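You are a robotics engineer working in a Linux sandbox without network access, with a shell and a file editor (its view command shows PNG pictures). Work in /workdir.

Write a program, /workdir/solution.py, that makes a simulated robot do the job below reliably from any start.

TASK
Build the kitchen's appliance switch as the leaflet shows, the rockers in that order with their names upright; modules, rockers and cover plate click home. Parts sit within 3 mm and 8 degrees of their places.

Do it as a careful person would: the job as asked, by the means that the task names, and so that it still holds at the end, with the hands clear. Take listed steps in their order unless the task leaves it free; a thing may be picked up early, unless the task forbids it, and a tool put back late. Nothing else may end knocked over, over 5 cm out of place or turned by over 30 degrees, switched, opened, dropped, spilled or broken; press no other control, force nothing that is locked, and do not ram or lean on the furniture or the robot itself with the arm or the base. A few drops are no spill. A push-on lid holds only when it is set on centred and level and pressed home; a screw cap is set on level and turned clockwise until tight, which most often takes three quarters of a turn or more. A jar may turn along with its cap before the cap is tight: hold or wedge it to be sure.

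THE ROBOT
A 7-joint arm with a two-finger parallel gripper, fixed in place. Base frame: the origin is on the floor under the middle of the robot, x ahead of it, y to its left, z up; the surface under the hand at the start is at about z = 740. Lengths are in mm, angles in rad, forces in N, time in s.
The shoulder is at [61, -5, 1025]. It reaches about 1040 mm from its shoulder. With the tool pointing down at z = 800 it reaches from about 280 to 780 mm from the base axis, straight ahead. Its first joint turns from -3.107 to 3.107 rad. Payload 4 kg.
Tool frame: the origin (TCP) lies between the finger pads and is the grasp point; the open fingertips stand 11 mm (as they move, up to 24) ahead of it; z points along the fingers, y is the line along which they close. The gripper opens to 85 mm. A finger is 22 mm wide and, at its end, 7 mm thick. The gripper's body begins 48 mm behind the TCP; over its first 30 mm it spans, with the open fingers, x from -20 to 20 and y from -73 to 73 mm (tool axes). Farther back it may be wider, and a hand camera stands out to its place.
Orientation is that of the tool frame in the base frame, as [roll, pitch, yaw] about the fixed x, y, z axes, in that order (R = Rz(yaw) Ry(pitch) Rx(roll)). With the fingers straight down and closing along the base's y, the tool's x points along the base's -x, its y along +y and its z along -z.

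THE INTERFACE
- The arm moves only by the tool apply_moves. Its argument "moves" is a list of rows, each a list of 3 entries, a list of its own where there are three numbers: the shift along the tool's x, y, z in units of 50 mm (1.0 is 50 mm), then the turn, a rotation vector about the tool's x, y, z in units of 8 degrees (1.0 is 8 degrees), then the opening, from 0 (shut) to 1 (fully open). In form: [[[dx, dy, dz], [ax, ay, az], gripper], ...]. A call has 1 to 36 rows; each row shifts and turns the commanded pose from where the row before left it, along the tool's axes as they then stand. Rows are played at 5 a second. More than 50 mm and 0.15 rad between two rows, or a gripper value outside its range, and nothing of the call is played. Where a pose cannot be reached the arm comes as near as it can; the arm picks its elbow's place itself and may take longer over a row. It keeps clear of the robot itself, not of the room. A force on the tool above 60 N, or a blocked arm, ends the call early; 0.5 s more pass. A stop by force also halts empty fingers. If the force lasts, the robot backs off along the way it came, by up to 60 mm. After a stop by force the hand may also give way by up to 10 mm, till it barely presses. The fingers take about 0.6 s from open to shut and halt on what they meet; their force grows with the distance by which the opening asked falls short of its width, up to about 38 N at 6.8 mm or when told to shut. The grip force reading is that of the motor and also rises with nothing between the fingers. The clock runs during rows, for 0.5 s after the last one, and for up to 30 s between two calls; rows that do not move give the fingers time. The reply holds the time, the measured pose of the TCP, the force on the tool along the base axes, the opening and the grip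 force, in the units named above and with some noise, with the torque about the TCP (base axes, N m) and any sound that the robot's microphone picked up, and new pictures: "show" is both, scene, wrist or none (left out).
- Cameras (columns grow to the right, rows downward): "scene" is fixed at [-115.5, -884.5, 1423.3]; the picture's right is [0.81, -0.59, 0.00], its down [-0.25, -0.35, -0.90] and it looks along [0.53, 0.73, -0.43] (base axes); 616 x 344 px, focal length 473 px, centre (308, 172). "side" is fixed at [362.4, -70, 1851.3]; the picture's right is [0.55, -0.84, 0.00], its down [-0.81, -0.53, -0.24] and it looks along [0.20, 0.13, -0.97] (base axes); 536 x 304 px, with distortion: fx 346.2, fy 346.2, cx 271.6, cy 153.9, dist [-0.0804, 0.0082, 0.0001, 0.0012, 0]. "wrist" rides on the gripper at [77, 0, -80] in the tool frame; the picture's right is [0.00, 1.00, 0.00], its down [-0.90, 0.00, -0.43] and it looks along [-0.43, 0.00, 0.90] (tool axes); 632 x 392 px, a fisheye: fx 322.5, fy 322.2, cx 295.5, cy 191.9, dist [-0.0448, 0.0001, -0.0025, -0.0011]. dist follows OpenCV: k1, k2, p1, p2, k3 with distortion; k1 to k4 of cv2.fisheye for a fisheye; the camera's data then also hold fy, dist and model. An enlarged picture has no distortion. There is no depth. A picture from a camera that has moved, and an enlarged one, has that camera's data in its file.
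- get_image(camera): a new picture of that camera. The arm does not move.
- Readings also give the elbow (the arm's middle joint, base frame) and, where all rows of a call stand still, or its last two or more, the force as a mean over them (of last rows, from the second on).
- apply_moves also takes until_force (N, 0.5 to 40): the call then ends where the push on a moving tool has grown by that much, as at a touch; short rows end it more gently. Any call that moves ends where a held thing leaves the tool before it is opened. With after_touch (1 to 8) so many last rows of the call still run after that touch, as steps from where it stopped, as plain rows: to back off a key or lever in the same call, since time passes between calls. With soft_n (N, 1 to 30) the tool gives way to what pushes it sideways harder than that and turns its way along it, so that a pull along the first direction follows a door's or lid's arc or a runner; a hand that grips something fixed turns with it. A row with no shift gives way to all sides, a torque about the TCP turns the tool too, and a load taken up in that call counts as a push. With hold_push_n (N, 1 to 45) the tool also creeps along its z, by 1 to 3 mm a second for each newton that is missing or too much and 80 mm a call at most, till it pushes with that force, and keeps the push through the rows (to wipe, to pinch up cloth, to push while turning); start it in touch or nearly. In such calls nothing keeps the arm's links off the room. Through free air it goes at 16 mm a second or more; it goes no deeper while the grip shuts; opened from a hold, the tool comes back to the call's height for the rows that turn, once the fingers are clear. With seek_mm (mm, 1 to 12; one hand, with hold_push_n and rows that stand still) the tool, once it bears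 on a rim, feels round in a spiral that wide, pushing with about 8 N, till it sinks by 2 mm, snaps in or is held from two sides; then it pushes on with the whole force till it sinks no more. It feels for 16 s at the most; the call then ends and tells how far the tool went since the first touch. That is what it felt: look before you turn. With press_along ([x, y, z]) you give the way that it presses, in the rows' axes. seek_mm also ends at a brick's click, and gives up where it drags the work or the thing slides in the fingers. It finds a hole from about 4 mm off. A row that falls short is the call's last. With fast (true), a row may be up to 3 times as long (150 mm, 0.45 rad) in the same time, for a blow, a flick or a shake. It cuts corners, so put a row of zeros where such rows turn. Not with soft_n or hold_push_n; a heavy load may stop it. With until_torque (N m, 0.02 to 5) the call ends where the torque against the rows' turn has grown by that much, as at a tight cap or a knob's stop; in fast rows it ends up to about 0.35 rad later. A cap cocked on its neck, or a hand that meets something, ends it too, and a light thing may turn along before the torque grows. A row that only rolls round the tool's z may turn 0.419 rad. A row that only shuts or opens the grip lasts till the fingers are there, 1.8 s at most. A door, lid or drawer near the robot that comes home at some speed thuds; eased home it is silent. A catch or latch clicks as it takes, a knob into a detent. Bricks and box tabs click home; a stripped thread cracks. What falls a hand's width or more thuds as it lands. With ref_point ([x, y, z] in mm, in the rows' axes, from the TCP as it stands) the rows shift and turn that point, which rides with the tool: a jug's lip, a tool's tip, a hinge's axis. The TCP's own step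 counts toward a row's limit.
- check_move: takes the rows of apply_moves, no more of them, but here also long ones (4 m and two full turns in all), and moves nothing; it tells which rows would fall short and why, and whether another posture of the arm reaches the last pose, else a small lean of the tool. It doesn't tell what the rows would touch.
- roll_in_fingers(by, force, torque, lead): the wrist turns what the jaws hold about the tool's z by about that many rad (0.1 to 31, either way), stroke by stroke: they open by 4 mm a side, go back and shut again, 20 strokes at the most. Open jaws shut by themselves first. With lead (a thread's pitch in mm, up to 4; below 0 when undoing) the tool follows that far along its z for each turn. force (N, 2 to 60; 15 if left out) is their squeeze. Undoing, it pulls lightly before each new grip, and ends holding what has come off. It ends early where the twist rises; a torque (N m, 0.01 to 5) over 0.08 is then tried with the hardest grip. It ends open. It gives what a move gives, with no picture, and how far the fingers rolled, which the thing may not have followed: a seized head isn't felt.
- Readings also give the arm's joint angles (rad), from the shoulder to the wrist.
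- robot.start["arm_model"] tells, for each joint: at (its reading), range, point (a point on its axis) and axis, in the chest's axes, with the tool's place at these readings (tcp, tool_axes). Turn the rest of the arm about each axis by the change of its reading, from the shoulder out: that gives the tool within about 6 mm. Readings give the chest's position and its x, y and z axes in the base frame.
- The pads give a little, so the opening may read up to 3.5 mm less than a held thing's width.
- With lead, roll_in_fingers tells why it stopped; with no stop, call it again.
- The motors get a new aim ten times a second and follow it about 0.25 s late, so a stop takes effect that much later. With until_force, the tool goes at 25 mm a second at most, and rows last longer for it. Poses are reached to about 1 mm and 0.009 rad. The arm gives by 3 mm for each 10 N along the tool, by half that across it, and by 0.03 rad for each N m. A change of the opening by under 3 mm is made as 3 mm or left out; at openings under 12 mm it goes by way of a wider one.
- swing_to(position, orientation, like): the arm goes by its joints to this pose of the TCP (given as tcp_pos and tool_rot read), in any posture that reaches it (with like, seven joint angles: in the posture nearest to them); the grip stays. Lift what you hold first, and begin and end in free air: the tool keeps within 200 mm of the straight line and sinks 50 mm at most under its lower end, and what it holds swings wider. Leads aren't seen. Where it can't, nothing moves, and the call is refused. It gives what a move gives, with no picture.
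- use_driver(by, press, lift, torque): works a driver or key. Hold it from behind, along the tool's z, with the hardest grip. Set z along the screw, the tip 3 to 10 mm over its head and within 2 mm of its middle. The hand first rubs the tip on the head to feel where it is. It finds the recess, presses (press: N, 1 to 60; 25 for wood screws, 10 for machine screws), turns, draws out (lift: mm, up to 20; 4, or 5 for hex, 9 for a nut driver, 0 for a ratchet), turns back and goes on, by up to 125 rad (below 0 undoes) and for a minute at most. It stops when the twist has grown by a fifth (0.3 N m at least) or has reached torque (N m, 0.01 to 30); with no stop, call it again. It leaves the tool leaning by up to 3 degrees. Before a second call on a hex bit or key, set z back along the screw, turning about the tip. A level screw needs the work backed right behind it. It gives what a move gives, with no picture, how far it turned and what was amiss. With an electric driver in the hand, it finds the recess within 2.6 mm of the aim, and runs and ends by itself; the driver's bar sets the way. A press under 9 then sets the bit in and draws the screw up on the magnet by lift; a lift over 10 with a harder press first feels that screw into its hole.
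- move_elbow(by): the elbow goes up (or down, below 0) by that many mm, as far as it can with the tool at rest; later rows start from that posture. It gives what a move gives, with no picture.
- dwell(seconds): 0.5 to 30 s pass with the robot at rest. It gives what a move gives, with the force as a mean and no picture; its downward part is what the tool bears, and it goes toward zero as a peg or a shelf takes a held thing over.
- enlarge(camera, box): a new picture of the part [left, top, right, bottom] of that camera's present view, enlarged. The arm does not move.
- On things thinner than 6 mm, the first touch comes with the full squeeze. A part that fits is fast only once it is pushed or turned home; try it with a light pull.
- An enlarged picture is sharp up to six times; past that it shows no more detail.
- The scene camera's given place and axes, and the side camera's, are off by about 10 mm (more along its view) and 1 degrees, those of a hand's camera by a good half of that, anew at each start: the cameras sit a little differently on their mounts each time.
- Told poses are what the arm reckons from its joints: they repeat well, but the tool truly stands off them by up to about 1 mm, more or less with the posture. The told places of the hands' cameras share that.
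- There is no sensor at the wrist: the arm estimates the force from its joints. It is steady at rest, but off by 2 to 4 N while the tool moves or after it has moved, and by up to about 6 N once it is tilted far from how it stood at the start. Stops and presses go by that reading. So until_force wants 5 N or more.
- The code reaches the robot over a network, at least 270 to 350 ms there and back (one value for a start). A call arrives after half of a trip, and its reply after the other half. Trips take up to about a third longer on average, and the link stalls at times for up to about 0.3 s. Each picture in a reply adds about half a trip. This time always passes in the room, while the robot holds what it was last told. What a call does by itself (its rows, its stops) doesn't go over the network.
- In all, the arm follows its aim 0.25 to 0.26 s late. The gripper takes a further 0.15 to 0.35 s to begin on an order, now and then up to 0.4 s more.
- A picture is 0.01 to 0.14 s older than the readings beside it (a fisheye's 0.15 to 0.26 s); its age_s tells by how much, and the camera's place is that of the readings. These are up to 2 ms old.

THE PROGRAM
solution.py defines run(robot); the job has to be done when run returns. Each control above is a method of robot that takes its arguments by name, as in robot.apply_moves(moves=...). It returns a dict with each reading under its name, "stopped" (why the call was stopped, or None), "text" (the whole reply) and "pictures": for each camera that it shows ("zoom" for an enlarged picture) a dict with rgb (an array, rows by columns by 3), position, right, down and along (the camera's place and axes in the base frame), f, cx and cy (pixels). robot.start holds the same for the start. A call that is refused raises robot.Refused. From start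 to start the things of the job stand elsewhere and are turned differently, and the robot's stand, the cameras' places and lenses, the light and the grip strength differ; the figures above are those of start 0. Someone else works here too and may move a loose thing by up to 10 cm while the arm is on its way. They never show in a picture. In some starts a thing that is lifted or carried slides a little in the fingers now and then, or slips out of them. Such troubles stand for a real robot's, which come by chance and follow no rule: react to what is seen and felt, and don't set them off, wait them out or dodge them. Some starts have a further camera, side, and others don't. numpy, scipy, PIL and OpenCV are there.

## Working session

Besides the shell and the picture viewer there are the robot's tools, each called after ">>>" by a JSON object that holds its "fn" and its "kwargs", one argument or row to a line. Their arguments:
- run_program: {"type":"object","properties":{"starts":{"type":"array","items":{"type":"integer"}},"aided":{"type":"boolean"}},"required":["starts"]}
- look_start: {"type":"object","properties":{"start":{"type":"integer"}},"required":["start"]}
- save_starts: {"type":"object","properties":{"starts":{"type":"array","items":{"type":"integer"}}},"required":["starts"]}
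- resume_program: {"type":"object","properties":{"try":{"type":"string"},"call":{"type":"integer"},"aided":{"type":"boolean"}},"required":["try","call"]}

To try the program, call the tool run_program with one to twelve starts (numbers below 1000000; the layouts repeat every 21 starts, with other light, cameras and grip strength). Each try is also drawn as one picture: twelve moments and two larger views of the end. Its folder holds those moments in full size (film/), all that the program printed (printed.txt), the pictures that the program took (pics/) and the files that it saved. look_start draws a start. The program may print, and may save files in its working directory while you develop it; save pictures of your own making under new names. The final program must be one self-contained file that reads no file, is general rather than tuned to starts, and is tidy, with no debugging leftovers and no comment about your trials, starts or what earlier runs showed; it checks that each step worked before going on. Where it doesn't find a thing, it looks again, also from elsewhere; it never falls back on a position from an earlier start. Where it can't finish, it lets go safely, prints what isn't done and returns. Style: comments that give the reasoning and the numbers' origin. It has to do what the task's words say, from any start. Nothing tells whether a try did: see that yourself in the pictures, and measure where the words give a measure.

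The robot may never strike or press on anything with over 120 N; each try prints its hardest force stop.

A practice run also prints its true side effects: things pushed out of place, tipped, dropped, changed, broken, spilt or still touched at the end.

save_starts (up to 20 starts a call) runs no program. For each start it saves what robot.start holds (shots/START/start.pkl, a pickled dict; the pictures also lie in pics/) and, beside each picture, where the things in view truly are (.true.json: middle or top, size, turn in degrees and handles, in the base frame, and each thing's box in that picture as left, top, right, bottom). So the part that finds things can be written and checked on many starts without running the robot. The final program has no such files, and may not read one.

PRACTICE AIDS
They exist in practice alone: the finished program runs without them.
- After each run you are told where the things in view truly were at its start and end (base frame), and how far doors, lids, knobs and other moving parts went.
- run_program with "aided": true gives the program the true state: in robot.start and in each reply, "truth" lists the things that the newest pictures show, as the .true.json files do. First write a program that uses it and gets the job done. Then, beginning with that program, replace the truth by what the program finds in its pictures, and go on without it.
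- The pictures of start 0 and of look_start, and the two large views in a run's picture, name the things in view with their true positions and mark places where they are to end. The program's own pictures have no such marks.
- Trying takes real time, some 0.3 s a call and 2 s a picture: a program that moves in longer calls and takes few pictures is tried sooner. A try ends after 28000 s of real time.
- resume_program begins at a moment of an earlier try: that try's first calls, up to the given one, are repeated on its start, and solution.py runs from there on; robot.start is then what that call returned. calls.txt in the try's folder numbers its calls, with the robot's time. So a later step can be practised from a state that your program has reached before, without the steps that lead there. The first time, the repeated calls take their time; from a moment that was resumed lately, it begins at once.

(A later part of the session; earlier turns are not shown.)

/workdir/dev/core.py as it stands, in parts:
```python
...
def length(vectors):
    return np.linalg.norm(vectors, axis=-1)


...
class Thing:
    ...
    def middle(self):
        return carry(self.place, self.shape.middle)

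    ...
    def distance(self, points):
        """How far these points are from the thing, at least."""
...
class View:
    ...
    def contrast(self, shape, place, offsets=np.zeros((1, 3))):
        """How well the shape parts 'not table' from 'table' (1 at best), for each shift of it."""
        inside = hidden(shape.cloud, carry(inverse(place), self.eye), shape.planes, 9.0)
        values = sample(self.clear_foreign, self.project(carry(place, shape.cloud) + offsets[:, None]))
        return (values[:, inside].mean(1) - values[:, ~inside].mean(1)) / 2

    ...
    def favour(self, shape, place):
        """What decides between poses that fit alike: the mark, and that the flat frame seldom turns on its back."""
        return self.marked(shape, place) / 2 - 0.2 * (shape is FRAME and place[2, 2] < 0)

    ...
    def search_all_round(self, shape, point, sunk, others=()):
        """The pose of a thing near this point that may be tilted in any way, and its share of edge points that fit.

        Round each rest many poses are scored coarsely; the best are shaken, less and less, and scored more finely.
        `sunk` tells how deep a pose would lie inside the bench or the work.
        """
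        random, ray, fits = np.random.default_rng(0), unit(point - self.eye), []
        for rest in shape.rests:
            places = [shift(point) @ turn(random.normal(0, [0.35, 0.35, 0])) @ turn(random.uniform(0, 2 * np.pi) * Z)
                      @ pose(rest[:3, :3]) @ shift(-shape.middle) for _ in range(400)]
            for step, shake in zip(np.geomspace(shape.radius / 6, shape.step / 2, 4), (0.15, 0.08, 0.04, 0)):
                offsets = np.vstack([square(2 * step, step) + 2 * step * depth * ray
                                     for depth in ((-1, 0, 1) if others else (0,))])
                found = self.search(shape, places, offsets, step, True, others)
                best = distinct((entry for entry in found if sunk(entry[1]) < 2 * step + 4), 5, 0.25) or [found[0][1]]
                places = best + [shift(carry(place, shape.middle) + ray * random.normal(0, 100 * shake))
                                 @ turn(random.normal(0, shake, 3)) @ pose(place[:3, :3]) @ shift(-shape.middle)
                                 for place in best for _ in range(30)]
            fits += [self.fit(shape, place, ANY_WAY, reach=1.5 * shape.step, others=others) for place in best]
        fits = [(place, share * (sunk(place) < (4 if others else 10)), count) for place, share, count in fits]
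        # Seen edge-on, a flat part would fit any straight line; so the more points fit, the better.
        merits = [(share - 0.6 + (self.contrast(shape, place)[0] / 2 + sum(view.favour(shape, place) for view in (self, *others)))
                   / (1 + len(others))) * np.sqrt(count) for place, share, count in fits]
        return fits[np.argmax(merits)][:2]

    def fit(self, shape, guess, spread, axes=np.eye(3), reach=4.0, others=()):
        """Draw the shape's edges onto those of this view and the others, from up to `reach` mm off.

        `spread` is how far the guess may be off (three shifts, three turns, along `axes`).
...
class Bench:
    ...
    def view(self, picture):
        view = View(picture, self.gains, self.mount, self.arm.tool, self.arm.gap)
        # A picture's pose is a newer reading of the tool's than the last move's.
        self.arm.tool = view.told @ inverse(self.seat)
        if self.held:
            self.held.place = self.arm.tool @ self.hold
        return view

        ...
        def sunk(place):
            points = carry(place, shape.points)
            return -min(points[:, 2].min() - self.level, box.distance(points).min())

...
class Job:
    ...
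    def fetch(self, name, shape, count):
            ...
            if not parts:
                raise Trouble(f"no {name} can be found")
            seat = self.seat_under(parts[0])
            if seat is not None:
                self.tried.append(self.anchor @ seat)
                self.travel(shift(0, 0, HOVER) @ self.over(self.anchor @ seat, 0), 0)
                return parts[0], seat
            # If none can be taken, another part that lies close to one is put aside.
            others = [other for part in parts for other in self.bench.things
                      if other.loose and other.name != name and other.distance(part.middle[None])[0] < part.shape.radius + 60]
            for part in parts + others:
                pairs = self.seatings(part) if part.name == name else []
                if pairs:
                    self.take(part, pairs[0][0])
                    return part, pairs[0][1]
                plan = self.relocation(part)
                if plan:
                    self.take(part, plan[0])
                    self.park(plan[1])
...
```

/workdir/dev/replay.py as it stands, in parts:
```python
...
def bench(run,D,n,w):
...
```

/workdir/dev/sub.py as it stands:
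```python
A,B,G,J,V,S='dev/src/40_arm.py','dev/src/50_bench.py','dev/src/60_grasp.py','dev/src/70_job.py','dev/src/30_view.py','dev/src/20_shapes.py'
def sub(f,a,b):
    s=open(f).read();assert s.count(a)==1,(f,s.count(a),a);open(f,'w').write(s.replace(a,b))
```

```bash
cd /workdir; cat dev/src/50_bench.py dev/src/60_grasp.py; sed -n 275,296p dev/src/70_job.py
```

```text
# ---------------------------------------------------------------- the bench

HUES = {"red": 0, "orange": 26, "yellow": 50, "green": 130, "blue": 218}    # in degrees
CELL = 10
CELLS = np.stack(np.meshgrid(*2 * [np.arange(-1200, 1201, CELL)]), -1)      # a map of all within reach


def colour_gaps(rgb):
    """How far the hue of these colours is from each of the rockers' hues, in degrees."""
    hues = cv2.cvtColor(np.float32(rgb).reshape(1, -1, 3), cv2.COLOR_RGB2HSV)[0, :, :1]
    return np.abs(wrap((hues - list(HUES.values())) * DEG)) / DEG


def vividness(rgb):
    """A rocker's colour has 0.35 or more of it, and grey has hardly any."""
    return 1 - rgb.min(-1) / (rgb.max(-1) + 1)


def label(view, shape, place):
    """The name of a part that this view shows, or None: rockers are told apart by their colour."""
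    if shape is not ROCKER:
        return shape.name
    colour = np.median(sample(view.rgb, view.project(carry(place, shape.middle + square(4, 1)))), 0)
    return list(HUES)[colour_gaps(colour).argmin()] + " rocker" if vividness(colour) > 0.2 else None


def apart(shape, a, b):
    """How far the shape's corners are from each other in two poses, on average."""
    return length(carry(a, shape.corners) - carry(b, shape.corners)).mean()


def grow(mask, pixels):
    return cv2.dilate(mask.astype(np.uint8), np.ones((2 * pixels + 1,) * 2, np.uint8)) > 0


class Bench:
    """What the hand camera has found out about the bench and the things on it."""

    def __init__(self, robot, arm):
        self.robot, self.arm = robot, arm
        self.things = []
        self.parts = [FRAME, MODULE, ROCKER, COVER]     # the shapes that may lie about
        self.held = self.hold = None    # the thing in the fingers, and its pose on the tool
        self.lacking = None         # the shape of a part that has got lost and need not lie flat
        self.level = 740.0          # the bench's top, roughly; a touch measures it later
        self.doubt = 8.0            # how far a height may be off, the camera's mount included
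        self.mount = np.eye(4)      # the camera's true pose, from its told one
        self.bare = np.zeros(CELLS.shape[:2], bool)
        first = robot.start["pictures"]["wrist"]
        self.gains = white_balance(first)
        self.lens = View(first, self.gains, self.mount, arm.tool, arm.gap)
        self.seat = inverse(arm.tool) @ self.lens.told      # the camera's told pose on the tool

    def named(self, name):
        return [thing for thing in self.things if thing.name == name]

    def learn(self, thing):
        """Note a thing, in place of an earlier sighting of it."""
        self.things = [other for other in self.things if other.name != thing.name
                       or (thing.shape is MODULE and length(other.middle - thing.middle) > 15)] + [thing]

    def forget(self, thing):
        self.things = [other for other in self.things if other is not thing]

    def resting(self, rest, point, yaw):
        return shift(point[0], point[1], self.level) @ turn(yaw * Z) @ rest

    # ---- room to move

    def room(self, gap, part=None, hold=None):
        """A function that tells how far the hand, or else the arm's links, stay from everything.

        The part is no obstacle; with a hold, it rides on the tool.
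        """
        spheres = hand_spheres(gap)
        if hold is not None:
            spheres = np.vstack([spheres, np.insert(carry(hold, part.shape.points[::5]), 3, 0, 1)])

        def measure(tools, skeletons):
            if tools is None:
                centres, radii = Chain.spheres(skeletons), 60     # links of 46 mm radius, and a margin
            else:
                centres = spheres[:, :3] @ tools[:, :3, :3].transpose(0, 2, 1) + tools[:, None, :3, 3]
                radii = spheres[:, 3]
            # A hand that nears the top does so on purpose, so the top needs no margin for the fingers.
            gaps = [centres[..., 2] - self.level + 2]
            if tools is not None and not self.named("leaflet"):
                gaps[0] = gaps[0] - 300         # until it is found, the leaflet may stand anywhere
            gaps += [thing.distance(centres) - (4 if thing.shape is LEAFLET else 0)
                     for thing in self.things if thing is not part]
            return (np.min(gaps, 0) - radii).min(1)
        return measure

    def possible(self, tools, room, margin=1.5, slack=0.0):
        """For each of these tool poses: whether the arm reaches it and nothing is in the way."""
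        good = room(tools, None) > margin
        if good.any():
            _, skeletons, met = self.arm.chain.solve(tools[good], slack)
            good[good] = met & (room(None, skeletons) > 0)
        return good

    def free_map(self, part):
        """For each cell: how far it is from the bench's edge and from all but this part."""
        free = self.bare.copy()
        points = np.insert(CELLS[free], 2, self.level + 5, 1)
        free[free] = np.min([thing.distance(points) for thing in self.things if thing is not part], 0) > 0
        return np.float32(CELL * ndimage.distance_transform_edt(free))

    # ---- looking

    def view(self, picture):
        view = View(picture, self.gains, self.mount, self.arm.tool, self.arm.gap)
        # A picture's pose is a newer reading of the tool's than the last move's.
        self.arm.tool = view.told @ inverse(self.seat)
        if self.held:
            self.held.place = self.arm.tool @ self.hold
        return view

    def zoom(self, points, subject=None):
        """An enlarged picture round these points; what is near and not under the subject may hide it."""
        self.lens.camera = self.arm.tool @ self.seat @ self.mount
        pixels = self.lens.project(points)
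        # Enlarging sharpens up to six times.
        half = np.clip(0.5 * np.ptp(pixels, axis=0).max() + 10, self.lens.size[0] / 12, self.lens.size[1] / 2 - 1)
        centre = np.clip((pixels.min(0) + pixels.max(0)) / 2, half, self.lens.size - half - 1)
        reply = self.robot.enlarge(camera="wrist", box=np.r_[centre - half, centre + half].astype(int).tolist())
        view = self.view(reply["pictures"]["zoom"])
        floor = np.vstack(subject.solids)[:, 2].min() + 3 if subject else self.level
        view.screens += [corners for thing in self.things if thing is not subject for corners in thing.solids
                         if corners[:, 2].max() > floor
                         and length(thing.middle - view.eye) < length(points.mean(0) - view.eye) + 250]
        return view

    def scan(self, shapes=None):
        """Take a picture, forget the parts that are gone, and take a close look at what is new."""
        view = self.view(self.robot.get_image(camera="wrist")["pictures"]["wrist"])
        ground = np.insert(CELLS, 2, self.level, -1).astype(float)
        green = view.holds(ground) & (sample(view.foreign, view.project(ground)) < -0.5)
        labels, count = ndimage.label(green)
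        if count:
            self.bare |= labels == np.bincount(labels[green]).argmax()
        for thing in [thing for thing in self.things if thing.loose]:
            view.screens = view.fingers + [c for other in self.things if other is not thing for c in other.solids]
            points = carry(thing.place, thing.shape.points)
            if view.shows(points).mean() > 0.8 and np.mean(sample(view.foreign, view.project(points)) > 0) < 0.1:
                self.forget(thing)
        if self.bare.sum() > 100:
            self.examine(view, self.parts if shapes is None else shapes)
        return view

    def examine(self, view, shapes):
        """Find the blots on the bench's top that no known thing explains, and recognise them."""
        top = np.zeros(self.bare.shape, np.uint8)
        cv2.fillConvexPoly(top, cv2.convexHull(np.argwhere(self.bare.T).astype(np.int32)), 1)
        # Parts are 8 to 40 mm high, so their outlines lie about 10 mm over the top.
        ground = view.ground(view.pixels, self.level + 10)
        on_top = sample(cv2.erode(top, None), (ground[..., :2] - CELLS[0, 0]) / CELL) > 0
        unseen = ~(on_top & view.holds(ground)) | grow(view.paint(view.fingers), 2 + int(self.doubt))
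        new = ndimage.binary_closing(view.foreign > 0, iterations=2) & ~unseen
        for _ in range(20):
            known = grow(view.paint([corners for thing in self.things for corners in thing.solids]), 4)
            blots = ndimage.binary_opening(new & ~known)
            labels, _ = ndimage.label(blots)
            # What is cut off by the fingers or the bench's edge is left for another view.
            blots &= ~np.isin(labels, labels[grow(unseen, 1)])
            if not blots.any():
                return
            blot = labels == np.bincount(labels[blots]).argmax()
            centre, sides, _ = cv2.minAreaRect(np.float32(ground[blot][:, :2]))
            fitting = [shape for shape in shapes if 0.55 < max(sides) / (2 * shape.radius) < 1.5 and min(sides) > 12]
            thing = self.recognise(fitting, centre) if fitting else None
            if thing is None and MODULE in shapes and 45 < max(sides) < 260 and min(sides) > 20:
                # Small parts that lie close together make one blot; begin with its thickest spot.
                thickest = ground.reshape(-1, 3)[ndimage.distance_transform_edt(blot).argmax()]
                thing = self.recognise((MODULE, ROCKER), thickest)
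            if thing is None:
                new &= ~blot
            else:
                new &= ~grow(view.paint(thing.solids), 4)
                self.learn(thing)

    def recognise(self, shapes, point):
        """The thing of one of these shapes that lies near this point, in whatever way, or None."""
        radius = max(shape.radius for shape in shapes)
        view = self.zoom(np.r_[point[:2], self.level + 10] + ring(radius, radius, 0) * 1.1)
        found = []
        for shape in shapes:
            step = shape.step
            yaws = np.arange(0, 2 * np.pi, 1.5 * step / shape.radius)
            places = [self.resting(rest, point, yaw) for rest in shape.rests for yaw in yaws]
            for guess in distinct(view.search(shape, places, square(5 * step, step), step, True), 10, 0.3):
                place, share, _ = view.fit(shape, guess, flat_spread(self.doubt), reach=1.5 * step)
                found.append((share + view.contrast(shape, place)[0] + view.favour(shape, place), share, shape, place))
        score, share, shape, place = max(found, key=lambda entry: entry[0])
        if self.lacking in shapes and share < 0.75:
            part = self.tilted(view, self.lacking, np.r_[point[:2], self.level + 15], max(0.58, share + 0.08))
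            if part:
                return part
        name = label(view, shape, place)
        if not name or score < 1.0 or share < 0.58 or view.shows(carry(place, shape.points)).mean() < 0.7:
            return None
        return Thing(shape, place, name)

    def tilted(self, view, shape, point, least, others=()):
        """The part of this shape that lies near the point at any tilt, if more than `least` of its edges fit."""
        box = self.named("box")[0]

        def sunk(place):
            points = carry(place, shape.points)
            return -min(points[:, 2].min() - self.level, box.distance(points).min())

        place, share = view.search_all_round(shape, point, sunk, others)
        points, name = carry(place, shape.points), label(view, shape, place)
        if not name or share < least or view.contrast(shape, place)[0] < 0.2 or view.shows(points).mean() < 0.7:
            return None
        return Thing(shape, place, name, fallen=True)

    def changed_spots(self, shape, view):
        """Where such a part may have fallen, by what is foreign in this view; big blots near the box first."""
        box, spots = self.named("box")[0], []
        blots = ndimage.binary_opening(ndimage.binary_closing(view.foreign > 0, iterations=4), iterations=3)
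        others = [corners for thing in self.things if thing.loose for corners in thing.solids]
        labels, count = ndimage.label(blots & ~grow(view.paint(view.fingers + others), 4))
        for index in range(count):
            centre, sides, _ = cv2.minAreaRect(np.float32(view.pixels[labels == index + 1]))
            # Down the blot's ray, as far as a part's middle could get: about 12 mm from the work or the bench.
            ray = view.ground(centre, self.level + np.arange(130.0, 10, -2))
            spot = ray[np.argmax(np.append(box.distance(ray[:-1]) < 12, True))]
            if max(sides) > 0.6 * shape.radius * view.scale(spot):
                spots.append((np.sum(labels == index + 1) / (30 + box.distance(spot[None])[0]), spot))
        return [spot for _, spot in sorted(spots, key=lambda entry: -entry[0])[:3]]

    def close_view(self, thing, margin, instead=None):
        corners = carry(thing.place, thing.shape.corners)
        return self.zoom(corners + unit(corners - thing.middle) * margin, instead or thing)

    def track(self, thing, spread=None, axes=np.eye(3), reach=8.0, angle=0.2, instead=None):
        """Measure anew a thing that may have slid and turned in the plane of the first two axes.

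        Gives the view that showed it, or None.
        """
        shape, middle = thing.shape, thing.middle
        view = self.close_view(thing, reach + 2, instead)
        lying, spread = spread is None, spread or (ANY_WAY if thing.fallen else flat_spread(self.doubt))
        fits = []
        for step in min(shape.step, reach / 2) * np.array([1, 0.5]):
            angles = np.linspace(-angle, angle, 2 * int(angle * shape.radius / step / 1.5) + 3)
            places = [shift(middle) @ turn(axes[:, 2] * a) @ shift(-middle) @ thing.place for a in angles]
            found = view.search(shape, places, square(reach, step, axes[:, 0], axes[:, 1]), step, False)
            guesses = [place for _, place in (found[:8] if fits else found[:4] + [(0, thing.place)])]
            fits += [view.fit(shape, guess, spread, axes, 1.5 * step) for guess in guesses]
            # A point on an edge speaks for a pose and one off all edges against it; a far pose needs more proof.
            merits = [(share - 0.4) * count - 0.7 * apart(shape, place, thing.place) for place, share, count in fits]
            place, share, _ = fits[np.argmax(merits)]
            if share > 0.7:     # otherwise the search is made again, twice as finely
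                break
        if shape is FRAME and lying:
            place, share = view.either_face(place, spread)
        if share < 0.55:        # a right fit has 0.7 or more of its points on edges, a wrong one about 0.35
            return None
        thing.place = place
        return view

    def calibrate(self, sightings, level=None):
        """Find the camera's true mount from (told camera pose, box in camera) pairs: the box stands still.

        The box's height and the camera's height on the tool trade against each other
        unless a touch has given the bench's level.
        """
        box = self.named("box")[0]

        def placed(x):
            return self.resting(BOX.rests[0] @ shift(0, 0, x[8]), x[6:8], x[9])

        def misfit(x):
            # The mount is off by about 6 mm and 0.6 degrees, a told pose by under 1 mm.
            terms = [x[:6] / np.repeat([6, 0.01], 3), [(self.level + x[8] - (level or self.level)) / (0.1 if level else 8)]]
            for told, seen in sightings:
                spread = np.repeat([0.3 + length(seen[:3, 3]) / 1000, 0.002], 3)
                terms.append(difference(placed(x), told @ nudge(x[:6]) @ seen) / spread)
            return np.concatenate(terms)

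        x = least_squares(misfit, np.r_[np.zeros(6), box.middle[:2], 0, heading(box.place[:, 0])],
                          loss="soft_l1", x_scale="jac").x
        box.place, self.mount = placed(x), nudge(x[:6])
        self.level += x[8]

    def find_leaflet(self, view):
        """Look for the sheet's lower edge: paper above it, bench before it and at its ends.

        It faces the reader, as the board's arrow does, and may stand anywhere round the box.
        """
        box = self.named("box")[0]
        view.screens = view.fingers + box.solids
        across = np.linspace(-195, 195, 14)
        paper = carry(SHEET, [[x, y, 0] for x in across for y in (20, 70)])
        front = np.array([[x, -14, 0] for x in across])
        ends = [np.array([[x * side, y, 0] for x in (226, 240) for y in (30, 60)]) for side in (-1, 1)]
        offsets, best, guess = square(480, 12), 0, None
        for yaw in heading(box.place[:, 0]) + np.arange(-24, 25, 3) * DEG:
            place = self.resting(np.eye(4), box.middle, yaw)

            def foreign(points):
                return sample(view.clear_foreign, view.project(carry(place, points) + offsets[:, None])).mean(1)

            # From aside the sheet hides the bench at its far end; there, look past its edge.
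            signs = [foreign(paper), -foreign(front)] + [-np.minimum(foreign(end), foreign(carry(SHEET, end)))
                                                         for end in ends]
            scores = np.min(signs, 0) + np.mean(signs, 0)
            if scores.max() > best:
                best, guess = scores.max(), shift(offsets[scores.argmax()]) @ place
        guesses = [self.resting(np.eye(4), old.place[:, 3], heading(old.place[:, 0])) for old in self.named("leaflet")]
        guesses += [guess] if best > 1.2 else []
        # The printed borders run 5 mm inside the sheet's edges, so begin from either side of them.
        fits = [view.fit(LEAFLET, guess @ shift(offset), flat_spread(self.doubt, 0.003), reach=14)
                for guess in guesses for offset in square(12, 12)]
        if fits:
            place, share, count = max(fits, key=lambda fit: (fit[1] - 0.5) * fit[2])
            if share > 0.75 and count > 55:
                self.learn(Thing(LEAFLET, place))

    def read_order(self):
        """The rockers' colours from left to right in the leaflet's view from above, or None."""
        page = self.named("leaflet")[0].place @ SHEET
        row = PANEL + np.outer(np.arange(-2, 3), [PANEL_PITCH, 0, 0])
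        view = self.zoom(carry(page, PANEL + ring(90, 60, 0)), self.named("leaflet")[0])
        if not view.shows(carry(page, row)).all():
            return None
        patches = row[:, None] + square(0.25 * PANEL_PITCH, 0.25 * PANEL_PITCH)
        best, order = 0, None
        for offset in square(14, 1):
            colours = sample(view.rgb, view.project(carry(page, patches + offset)))
            likeness = np.exp(-(colour_gaps(colours).reshape(5, -1, 5) / 20) ** 2)
            match = (vividness(colours)[..., None] * likeness).mean(1)
            places, hues = linear_sum_assignment(-match)
            if match[places, hues].min() > best:
                best, order = match[places, hues].min(), [list(HUES)[hue] for hue in hues]
        return order if best > 0.15 else None


# ---------------------------------------------------------------- grasps

HOVER = 60.0        # over a grasp: clear of all parts, and the camera sees the part between the fingers
END_GRIP = 60.0     # from a long part's middle; the 28 mm beyond it can swing through under the gripper's body
TIP_GAP = 1.5       # under the fingertips, for the arm's error of about 1 mm
# More than 62 degrees of lean would bring the gripper's body down on the bench.
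LEANS = DEG * np.r_[0, np.outer([10, 18, 26, 35, 45, 50, 55, 58, 62], [1, -1]).ravel()]
SKEWS = DEG * np.outer([9, 18, 27, 36, 41, 45], [1, -1]).ravel()
PAD = np.array([[x, 0, -back] for x in range(-10, 11, 2) for back in range(1, 30, 2)], float)   # 4 mm2 each


class Grasp:
    """A way to take a part: the tool's pose in the part's axes, and the gaps shut and open.

    A skewed grasp meets the part's corners. That is firm enough to carry it,
    but it may or may not turn straight as the fingers close.
    """

    def __init__(self, tool, width, opening, skew, cost):
        self.tool, self.width, self.opening, self.skew, self.cost = tool, width, opening, skew, cost


def tip_corners(tool, width):
    return carry(tool, ring(11, width / 2 + 7, fingertip(width)))


def grasps(shape, up, later_up, leans=LEANS, skews=(0,), floor=None):
    """The grasps that keep the fingers over the bench while `up`, and then `later_up`, points upward.

    With a floor, the fingertips keep over that height in the part instead.
    """
    if shape.long and up @ later_up < -0.9:
        return overturning_grasps(shape, up)
    found = []
    for rank, (middle, axis, width, half) in enumerate(shape.grips):
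        if max(abs(axis @ up), abs(axis @ later_up)) > 0.15:
            continue
        level = unit(np.cross(up, axis))
        pad = PAD + fingertip(width) * Z
        for lean, side in itertools.product(leans, (1, -1)):
            along = np.cos(lean) * np.cross(level, axis) + np.sin(lean) * level
            if along @ later_up > -np.cos(64 * DEG):
                continue
            tool = pose(np.c_[np.cross(side * axis, along), side * axis, along],
                        middle - (fingertip(width) - 7) * along)

            def lifted(tool, way):
                ground = (shape.corners @ way).min() if floor is None else floor
                return shift(way * max(0, ground + TIP_GAP - (tip_corners(tool, width) @ way).min())) @ tool

            # Of a leaning pad only a corner meets a flat part; bring that corner to the grip's middle.
            tool = lifted(tool, up)
            points = carry(tool, pad) - middle
            low = np.abs(points @ up) < np.abs(up) @ half
            if not low.any():
                continue
            tool = lifted(shift(-level * (points[low] @ level).mean()) @ tool, later_up)
            area = 4 * (np.abs(carry(tool, pad) - middle) <= np.add(half, axis)).all(1).sum()
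            if area < 28:
                continue
            cost = np.arccos(min(-along @ up, -along @ later_up, 1)) + 0.4 * rank + 30 / area
            for skew in skews:
                skewed = shift(middle) @ turn(skew * up) @ shift(-np.array(middle)) @ tool
                span, across, points = width, skewed[:3, 1], shape.points - middle
                if skew:
                    between = points[np.abs(points @ np.cross(up, across)) < 14] @ across
                    span, skewed = np.ptp(between), shift(across * (between.max() + between.min()) / 2) @ skewed
                # The narrower opening is for a part that lies close to another.
                found += [Grasp(skewed, width, round(span + play), skew, cost + abs(skew) + extra)
                          for play, extra in ((14, 0), (7, 0.3)) if span + play < 85]
    return found


def seating_grasps(shape):
    """From straight above and across the row, with the fingertips over the face that is seated."""
    return [grasp for grasp in grasps(shape, Z, Z, leans=(0,), floor=0) if abs(grasp.tool[1, 1]) > 0.9]


def overturning_grasps(shape, up):
    """For a long part on its back: across one end, with the hand leaning far out over that end."""
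    found = [grasp for grasp in grasps(shape, up, up, DEG * np.array([55, -55])) if abs(grasp.tool[1, 1]) > 0.9]
    for grasp in found:
        grasp.tool = shift(-np.sign(grasp.tool[0, 2]) * END_GRIP * X) @ grasp.tool
    return found


def laying(shape, hold, up):
    """Tool poses in a held part's axes that set it down with this way up, from its first touch on.

    The hand cannot turn a long part all the way over. It sets it steeply on its far end instead,
    and comes down in an arc round that end while the part turns on between the pads.
    """
    tool = inverse(hold)
    lean = np.arccos(np.clip(-tool[:3, 2] @ up, -1, 1))
    if not shape.long or lean < 80 * DEG:
        return tool[None]
    outward = np.sign(tool[0, 3]) * X
    end, pads = shape.corners[np.argmin(shape.corners @ (outward + up))], shape.middle + END_GRIP * outward
    # The hand keeps a lean of 50 degrees, with the camera under it; lower than 12 that would touch the bench.
    slants = [shift(end) @ turn(angle * np.cross(outward, up)) @ shift(-end)
              for angle in np.linspace(lean - 50 * DEG, 12 * DEG, 12)]
    return np.array([shift(carry(slant, pads) - carry(slants[0], pads)) @ slants[0] @ tool for slant in slants])


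def column(tool):
    """Poses on the way down to this one."""
    return np.array([shift(0, 0, height) @ tool for height in (0, 10, 25, HOVER)])


                    and self.arm.route(joints, start, shift(0, 0, LIFT) @ poses[0], laden)):
                if ready:
                    return goals[i]
                makeshift = goals[i]
        return makeshift

    def relocation(self, part):
        """A grasp and a rest that bring the part nearer to being seated: upright if that can be, or None."""
        arm, makeshift = self.arm, None
        rests = sorted(part.shape.rests, key=lambda rest: -round(rest[2, 2]) - 0.5 * (rest[2, :3] @ part.up))
        # A small part on its back is first laid on a side.
        options = [(rest, {}) for rest in rests if rest[2, 2] > (0.9 if part.up[2] > 0.95 or part.shape.long else -0.9)]
        # Failing that it is only moved: taken plainly, above the edge of the 12 mm board, or askew.
        board = (part.shape.corners @ part.rest[2, :3]).min() + 12
        options += [(part.rest, way) for way in ({}, {"floor": board}, {"skews": SKEWS})]
        # A tilted part is taken as if it lay on a sloping bench, on either of the sides that it lies between.
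        ups = [rest[2, :3] for rest in rests if rest[2, :3] @ part.up > 0.5]
        for rest, way in options:
            candidates = [grasp for up in ups for grasp in grasps(part.shape, up, rest[2, :3], **way)]
            for grasp in self.takeable(part, candidates)[:6]:
                tool = part.place @ grasp.tool
                if arm.route(arm.joints, arm.aim, shift(0, 0, HOVER) @ tool, self.bench.room(grasp.opening)):
```

```bash
cd /workdir; awk 'length>120{print FILENAME":"FNR": "length": "$0}' dev/src/*.py; cat dev/x_drop2.py; cat dev/build.sh; cat dev/harness.py
```

```text
dev/src/30_view.py:196: 121:             evidence.append(np.clip(min(length(mark - left), length(mark - right)) / 2, 0, 1) - 0.5 if seen.all() else 0)
dev/src/30_view.py:257: 130:         merits = [(share - 0.6 + (self.contrast(shape, place)[0] / 2 + sum(view.favour(shape, place) for view in (self, *others)))
dev/src/50_bench.py:277: 124:             terms = [x[:6] / np.repeat([6, 0.01], 3), [(self.level + x[8] - (level or self.level)) / (0.1 if level else 8)]]
dev/src/70_job.py:192: 122:         return sum((length(poses[:, :3, 3] - old[:3, 3]) < within) & (length(poses[:, :3, :3] - old[:3, :3]).max(1) < 0.1)
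dev/src/70_job.py:204: 123:             found += [(cost, grasp) for grasp, fine, cost in zip(group, good.reshape(len(group), -1), costs) if fine.all()]
dev/src/70_job.py:395: 126:                       if other.loose and other.name != name and other.distance(part.middle[None])[0] < part.shape.radius + 60]

# dev: open the fingers once for each chosen part, close to the pose over its seat
DROPPED=set();_set_in=Job.set_in;KEYS=[0,6,7,8,9,10,11]
def set_in(self,seat):
    key=len(BUILT);part=self.bench.held
    if key not in DROPPED and key in KEYS:
        DROPPED.add(key)
        rng=np.random.default_rng(key+int(abs(self.robot.start['joint angles'][0]*1e4+self.anchor[0,3]*100)))
        s=rng.choice([.5,2,5,10])
        off=shift(rng.normal(0,s),rng.normal(0,s),self.headroom(part,seat))@turn(rng.normal(0,s/100)*Z)
        self.travel(self.box.place@shift(seat[:3,3])@off@pose(seat[:3,:3])@inverse(self.bench.hold))
        self.arm.grip(self.grasp.opening);self.arm.rise(40);self.arm.grip(0)
        say('DROP',part.name,r1(off[:3,3]))
        raise Trouble('test drop')
    return _set_in(self,seat)
Job.set_in=set_in
_mount=Job.mount
def mount(self,*a):
    n=[0];rec=self.recover
    if len(BUILT)>max(KEYS): raise KeyboardInterrupt
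    def r():
        n[0]+=1
        if n[0]>4: raise KeyboardInterrupt from None
        rec()
    self.recover=r
    try: return _mount(self,*a)
    finally: del self.recover
Job.mount=mount
#!/bin/bash
# build.sh: core only; build.sh dev [extra]: solution with harness; build.sh final
cd /workdir; cat dev/src/*.py > dev/core.py
[ "$1" = dev ] && cat dev/core.py dev/harness.py $2 > solution.py
[ "$1" = final ] && cp dev/core.py solution.py
true


# ======== dev harness (never in the final file)
import pickle, time as _time, traceback, builtins
NAME=[0];LOG=[];TRUTH=[];TXT=open('dev.txt','w');CALL=[0];NOW=[0.0]
def say(*a):
    TXT.write(f'[{CALL[0]:3d} {NOW[0]:6.1f}] '+' '.join(str(x) for x in a)+'\n');TXT.flush()
def r1(a,n=1): return np.round(np.asarray(a,float),n).tolist()
def p6(M): return r1(M[:3,3])+r1(Rotation.from_matrix(M[:3,:3]).as_euler('xyz',degrees=True))
def print(*a):
    say('PRINT',*a);builtins.print(f'[{CALL[0]} {NOW[0]:.0f}s]',*a)
class Proxy:
    def __init__(s,robot): s.r=robot;s.start=robot.start;s.Refused=robot.Refused
    def __getattr__(s,name):
        def f(**k):
            CALL[0]+=1;r=getattr(s.r,name)(**k);NOW[0]=r.get('time_s',NOW[0])
            if 'tcp_pos' in r:
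                o={a:b for a,b in k.items() if a!='moves'}
                say('   ',name,len(k.get('moves',[])),o or '','tcp',r['tcp_pos'],'F',r['ft_force'],'gap',r['finger_gap'],r['finger_force'],r.get('heard',''),r['stopped'] or '','q',r1(r['joint angles'],2) if len(k.get('moves',[]))>6 else '')
            if r.get('truth'): TRUTH[:]=[(x['name'],np.array(x['centre'],float),x.get('tilt'),x.get('yaw')) for x in (r['truth']['things'] if isinstance(r['truth'],dict) else r['truth']) if 'centre' in x]
            LOG.append(('call',CALL[0],name,k,{a:b for a,b in r.items() if a!='pictures'}))
            return r
        return f
BUILT=[];_joined=Shape.joined
def joined(s,part,offset):
    if s is not BOX or not BUILT: BUILT.append((part.name,offset))
    return _joined(s,part,offset)
Shape.joined=joined
def world(b): return dict(things=[(t.shape.name,t.name,t.place.copy(),t.loose) for t in b.things],built=list(BUILT),level=b.level,mount=b.mount.copy(),doubt=b.doubt,lacking=b.lacking and b.lacking.name,gap=b.arm.gap,tool=b.arm.tool.copy(),held=b.things.index(b.held) if b.held in b.things else None,hold=b.hold)
def hook(cls,name,after):
    f=getattr(cls,name)
    def g(self,*a,**k):
        pre=world(self) if cls is Bench else None
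        if cls is Bench and name=='track': pre['guess']=a[0].place.copy();pre['fallen']=a[0].fallen;pre['index']=[i for i,t in enumerate(self.things) if t is k.get('instead',a[0])]
        t=_time.process_time()
        if name=='mount': NAME[0]=a[0]
        if cls is Job and name in('take','park','set_in','press','mount','survey','recover','put_down'): say('>',name,[getattr(x,'name',x) for x in a if isinstance(x,(str,Thing))])
        r=f(self,*a,**k);after(self,a,k,r,pre,round(_time.process_time()-t,2));return r
    setattr(cls,name,g)
FITS=[]
_fit=View.fit
def fit(self,*a,**k):
    r=_fit(self,*a,**k);FITS.append(r);return r
View.fit=fit
def share_of(place): 
    s=[round(f[1],2) for f in FITS if f[0] is place] or [round(max(f[1] for f in FITS),2) if FITS else None];FITS.clear();return s[0]
def a_rec(b,a,k,r,pre,t):
    say('recognise',[s.name for s in a[0]],r1(a[1],0),'->',r and r.name,r and p6(r.place),share_of(r and r.place),t)
    LOG.append(('recognise',CALL[0],pre,[s.name for s in a[0]],a[1],r and (r.shape.name,r.name,r.place)))
def a_track(b,a,k,r,pre,t):
    d=difference(pre['guess'],a[0].place)
    say('track',a[0].name,bool(r),'moved',r1(d[:3],2),r1(d[3:]/DEG),share_of(a[0].place),t)
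    LOG.append(('track',CALL[0],pre,a[0].shape.name,a[1:],{x:y for x,y in k.items() if x!='instead'},a[0].place.copy() if r else None))
hook(Bench,'recognise',a_rec);hook(Bench,'track',a_track)
hook(Bench,'scan',lambda b,a,k,r,pre,t:(say('scan',len(pre['things']),'->',len(b.things),t),LOG.append(('scan',CALL[0],pre,world(b)))))
hook(Bench,'calibrate',lambda b,a,k,r,pre,t:say('calibrate',r1(difference(np.eye(4),b.mount)*[1,1,1,1e3,1e3,1e3]),'level',round(b.level,2),p6(b.named('box')[0].place),[r1(difference(b.named('box')[0].place,x@b.mount@y)*[1,1,1,1e3,1e3,1e3]) for x,y in a[0]]))
hook(Bench,'find_leaflet',lambda b,a,k,r,pre,t:say('leaflet',[p6(x.place) for x in b.named('leaflet')],share_of(None),t))
hook(Bench,'read_order',lambda b,a,k,r,pre,t:say('order',r,t))
for n in ('take','park','set_in','press','mount','survey','recover','put_down'): hook(Job,n,lambda *a:None)
hook(Job,'relocation',lambda j,a,k,r,pre,t:say('relocation',a[0].name,r and ('cost',round(r[0].cost,2),'w',r[0].width,'lean',round(np.degrees(np.arccos(-(a[0].place@r[0].tool)[2,2])))),t))
hook(Job,'locate_box',lambda j,a,k,r,pre,t:(say('locate',r1(difference(j.anchor,FITS[-2][0])*[1,1,1,1e3,1e3,1e3]),round(FITS[-2][1],2),round(FITS[-1][1],2),t),LOG.append(('locate',CALL[0],world(j.bench),j.anchor)),FITS.clear()))
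JOB=[]
_init=Job.__init__
def init(self,robot): _init(self,robot);JOB.append(self)
Job.__init__=init
_run=run
def run(robot):
    try: (globals().get('dev_run') or _run)(Proxy(robot))
    except KeyboardInterrupt: print("stopped")
    except Exception: print(traceback.format_exc()[-350:])
    finally:
        b=JOB[0].bench
        pickle.dump(dict(log=LOG,world=world(b),bare=b.bare,start={a:b for a,b in robot.start.items() if a!='pictures'},lens={a:b for a,b in robot.start['pictures']['wrist'].items() if a!='rgb'}),open('log.pkl','wb'))
        builtins.print('calls',CALL[0],'t',NOW[0],'cpu',round(_time.process_time()))
def a_tilt(b,a,k,r,pre,t):
    tr=sorted([x for x in TRUTH if a[1].name in x[0]],key=lambda x:length(x[1]-a[2]))[:2]
    say('tilted',a[1].name,r1(a[2],0),r and (r1(r.middle),r1(r.up,2)),share_of(r and r.place),t,[(r1(x[1],0),x[2]) for x in tr])
    if len(a)>4: LOG.append(('multi',CALL[0],pre,a[1].name,a[2],JOB[0].earlier[NAME[0]].call,a[0].call,[v.call for v in a[4]],tr))
hook(Bench,'tilted',a_tilt)
_view=Bench.view
def view(s,p): v=_view(s,p);v.call=CALL[0];return v
Bench.view=view
```

```bash
cd /workdir; python - <<'E'
import sys; sys.path.insert(0,'dev')
from sub import *
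sub(V,'''            evidence.append(np.clip(min(length(mark - left), length(mark - right)) / 2, 0, 1) - 0.5 if seen.all() else 0)
''','''            standing_out = np.clip(min(length(mark - left), length(mark - right)) / 2, 0, 1)
            evidence.append(standing_out - 0.5 if seen.all() else 0)
''')
sub(V,'''        fits = [(place, share * (sunk(place) < (4 if others else 10)), count) for place, share, count in fits]
        # Seen edge-on, a flat part would fit any straight line; so the more points fit, the better.
        merits = [(share - 0.6 + (self.contrast(shape, place)[0] / 2 + sum(view.favour(shape, place) for view in (self, *others)))
                   / (1 + len(others))) * np.sqrt(count) for place, share, count in fits]
        return fits[np.argmax(merits)][:2]
''','''        fits = [(place, share * (sunk(place) < (4 if others else 10)), count) for place, share, count in fits]

        def merit(place, share, count):
            looks = self.contrast(shape, place)[0] / 2 + sum(view.favour(shape, place) for view in (self, *others))
            # Seen edge-on, a flat part would fit any straight line; so the more points fit, the better.
            return (share - 0.6 + looks / (1 + len(others))) * np.sqrt(count)

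        return max(fits, key=lambda fit: merit(*fit))[:2]
''')
sub(B,'''            terms = [x[:6] / np.repeat([6, 0.01], 3), [(self.level + x[8] - (level or self.level)) / (0.1 if level else 8)]]
''','''            terms = [x[:6] / np.repeat([6, 0.01], 3), [(self.level + x[8] - level) / 0.1 if level else x[8] / 8]]
''')
sub(J,'''        return sum((length(poses[:, :3, 3] - old[:3, 3]) < within) & (length(poses[:, :3, :3] - old[:3, :3]).max(1) < 0.1)
                   for old in self.tried)
''','''        return sum((length(poses[:, :3, 3] - old[:3, 3]) < within)
                   & (length(poses[:, :3, :3] - old[:3, :3]).max(1) < 0.1) for old in self.tried)
''')
sub(J,'''            found += [(cost, grasp) for grasp, fine, cost in zip(group, good.reshape(len(group), -1), costs) if fine.all()]
''','''            found += itertools.compress(zip(costs, group), good.reshape(len(group), -1).all(1))
''')
sub(J,'''            others = [other for part in parts for other in self.bench.things
                      if other.loose and other.name != name and other.distance(part.middle[None])[0] < part.shape.radius + 60]
''','''            others = [other for part in parts for other in self.bench.things if other.loose and other.name != name
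                      and other.distance(part.middle[None])[0] < part.shape.radius + 60]
''')
E
awk 'length>120{print FILENAME":"FNR": "length": "$0}' dev/src/*.py; dev/build.sh dev; python -c "import ast;ast.parse(open('solution.py').read())"; python -m pyflakes dev/core.py 2>&1 | head; cat dev/res.py
```

```text
python3.13: No module named pyflakes
"""res.py RUNPREFIX : per-start summary from dev.txt"""
import sys,glob,re,collections
for pre in sys.argv[1:]:
  for f in sorted(glob.glob(f'runs/{pre}_*/dev.txt')):
    L=open(f).read();P=re.findall(r'PRINT (.*)',L)
    F=[float(x) for x in re.findall(r'F \[[^,]*, [^,]*, ([-\d.]+)\]',L)]
    print(f.split('/')[1],P[-1][:40],'maxF',max(F),'put_down',L.count('> put_down'),'press',L.count('> press'),dict(collections.Counter(re.sub(r'.*left the tool.*','slip',p[14:60] if 'left' not in p else p) for p in P[:-1])))
```

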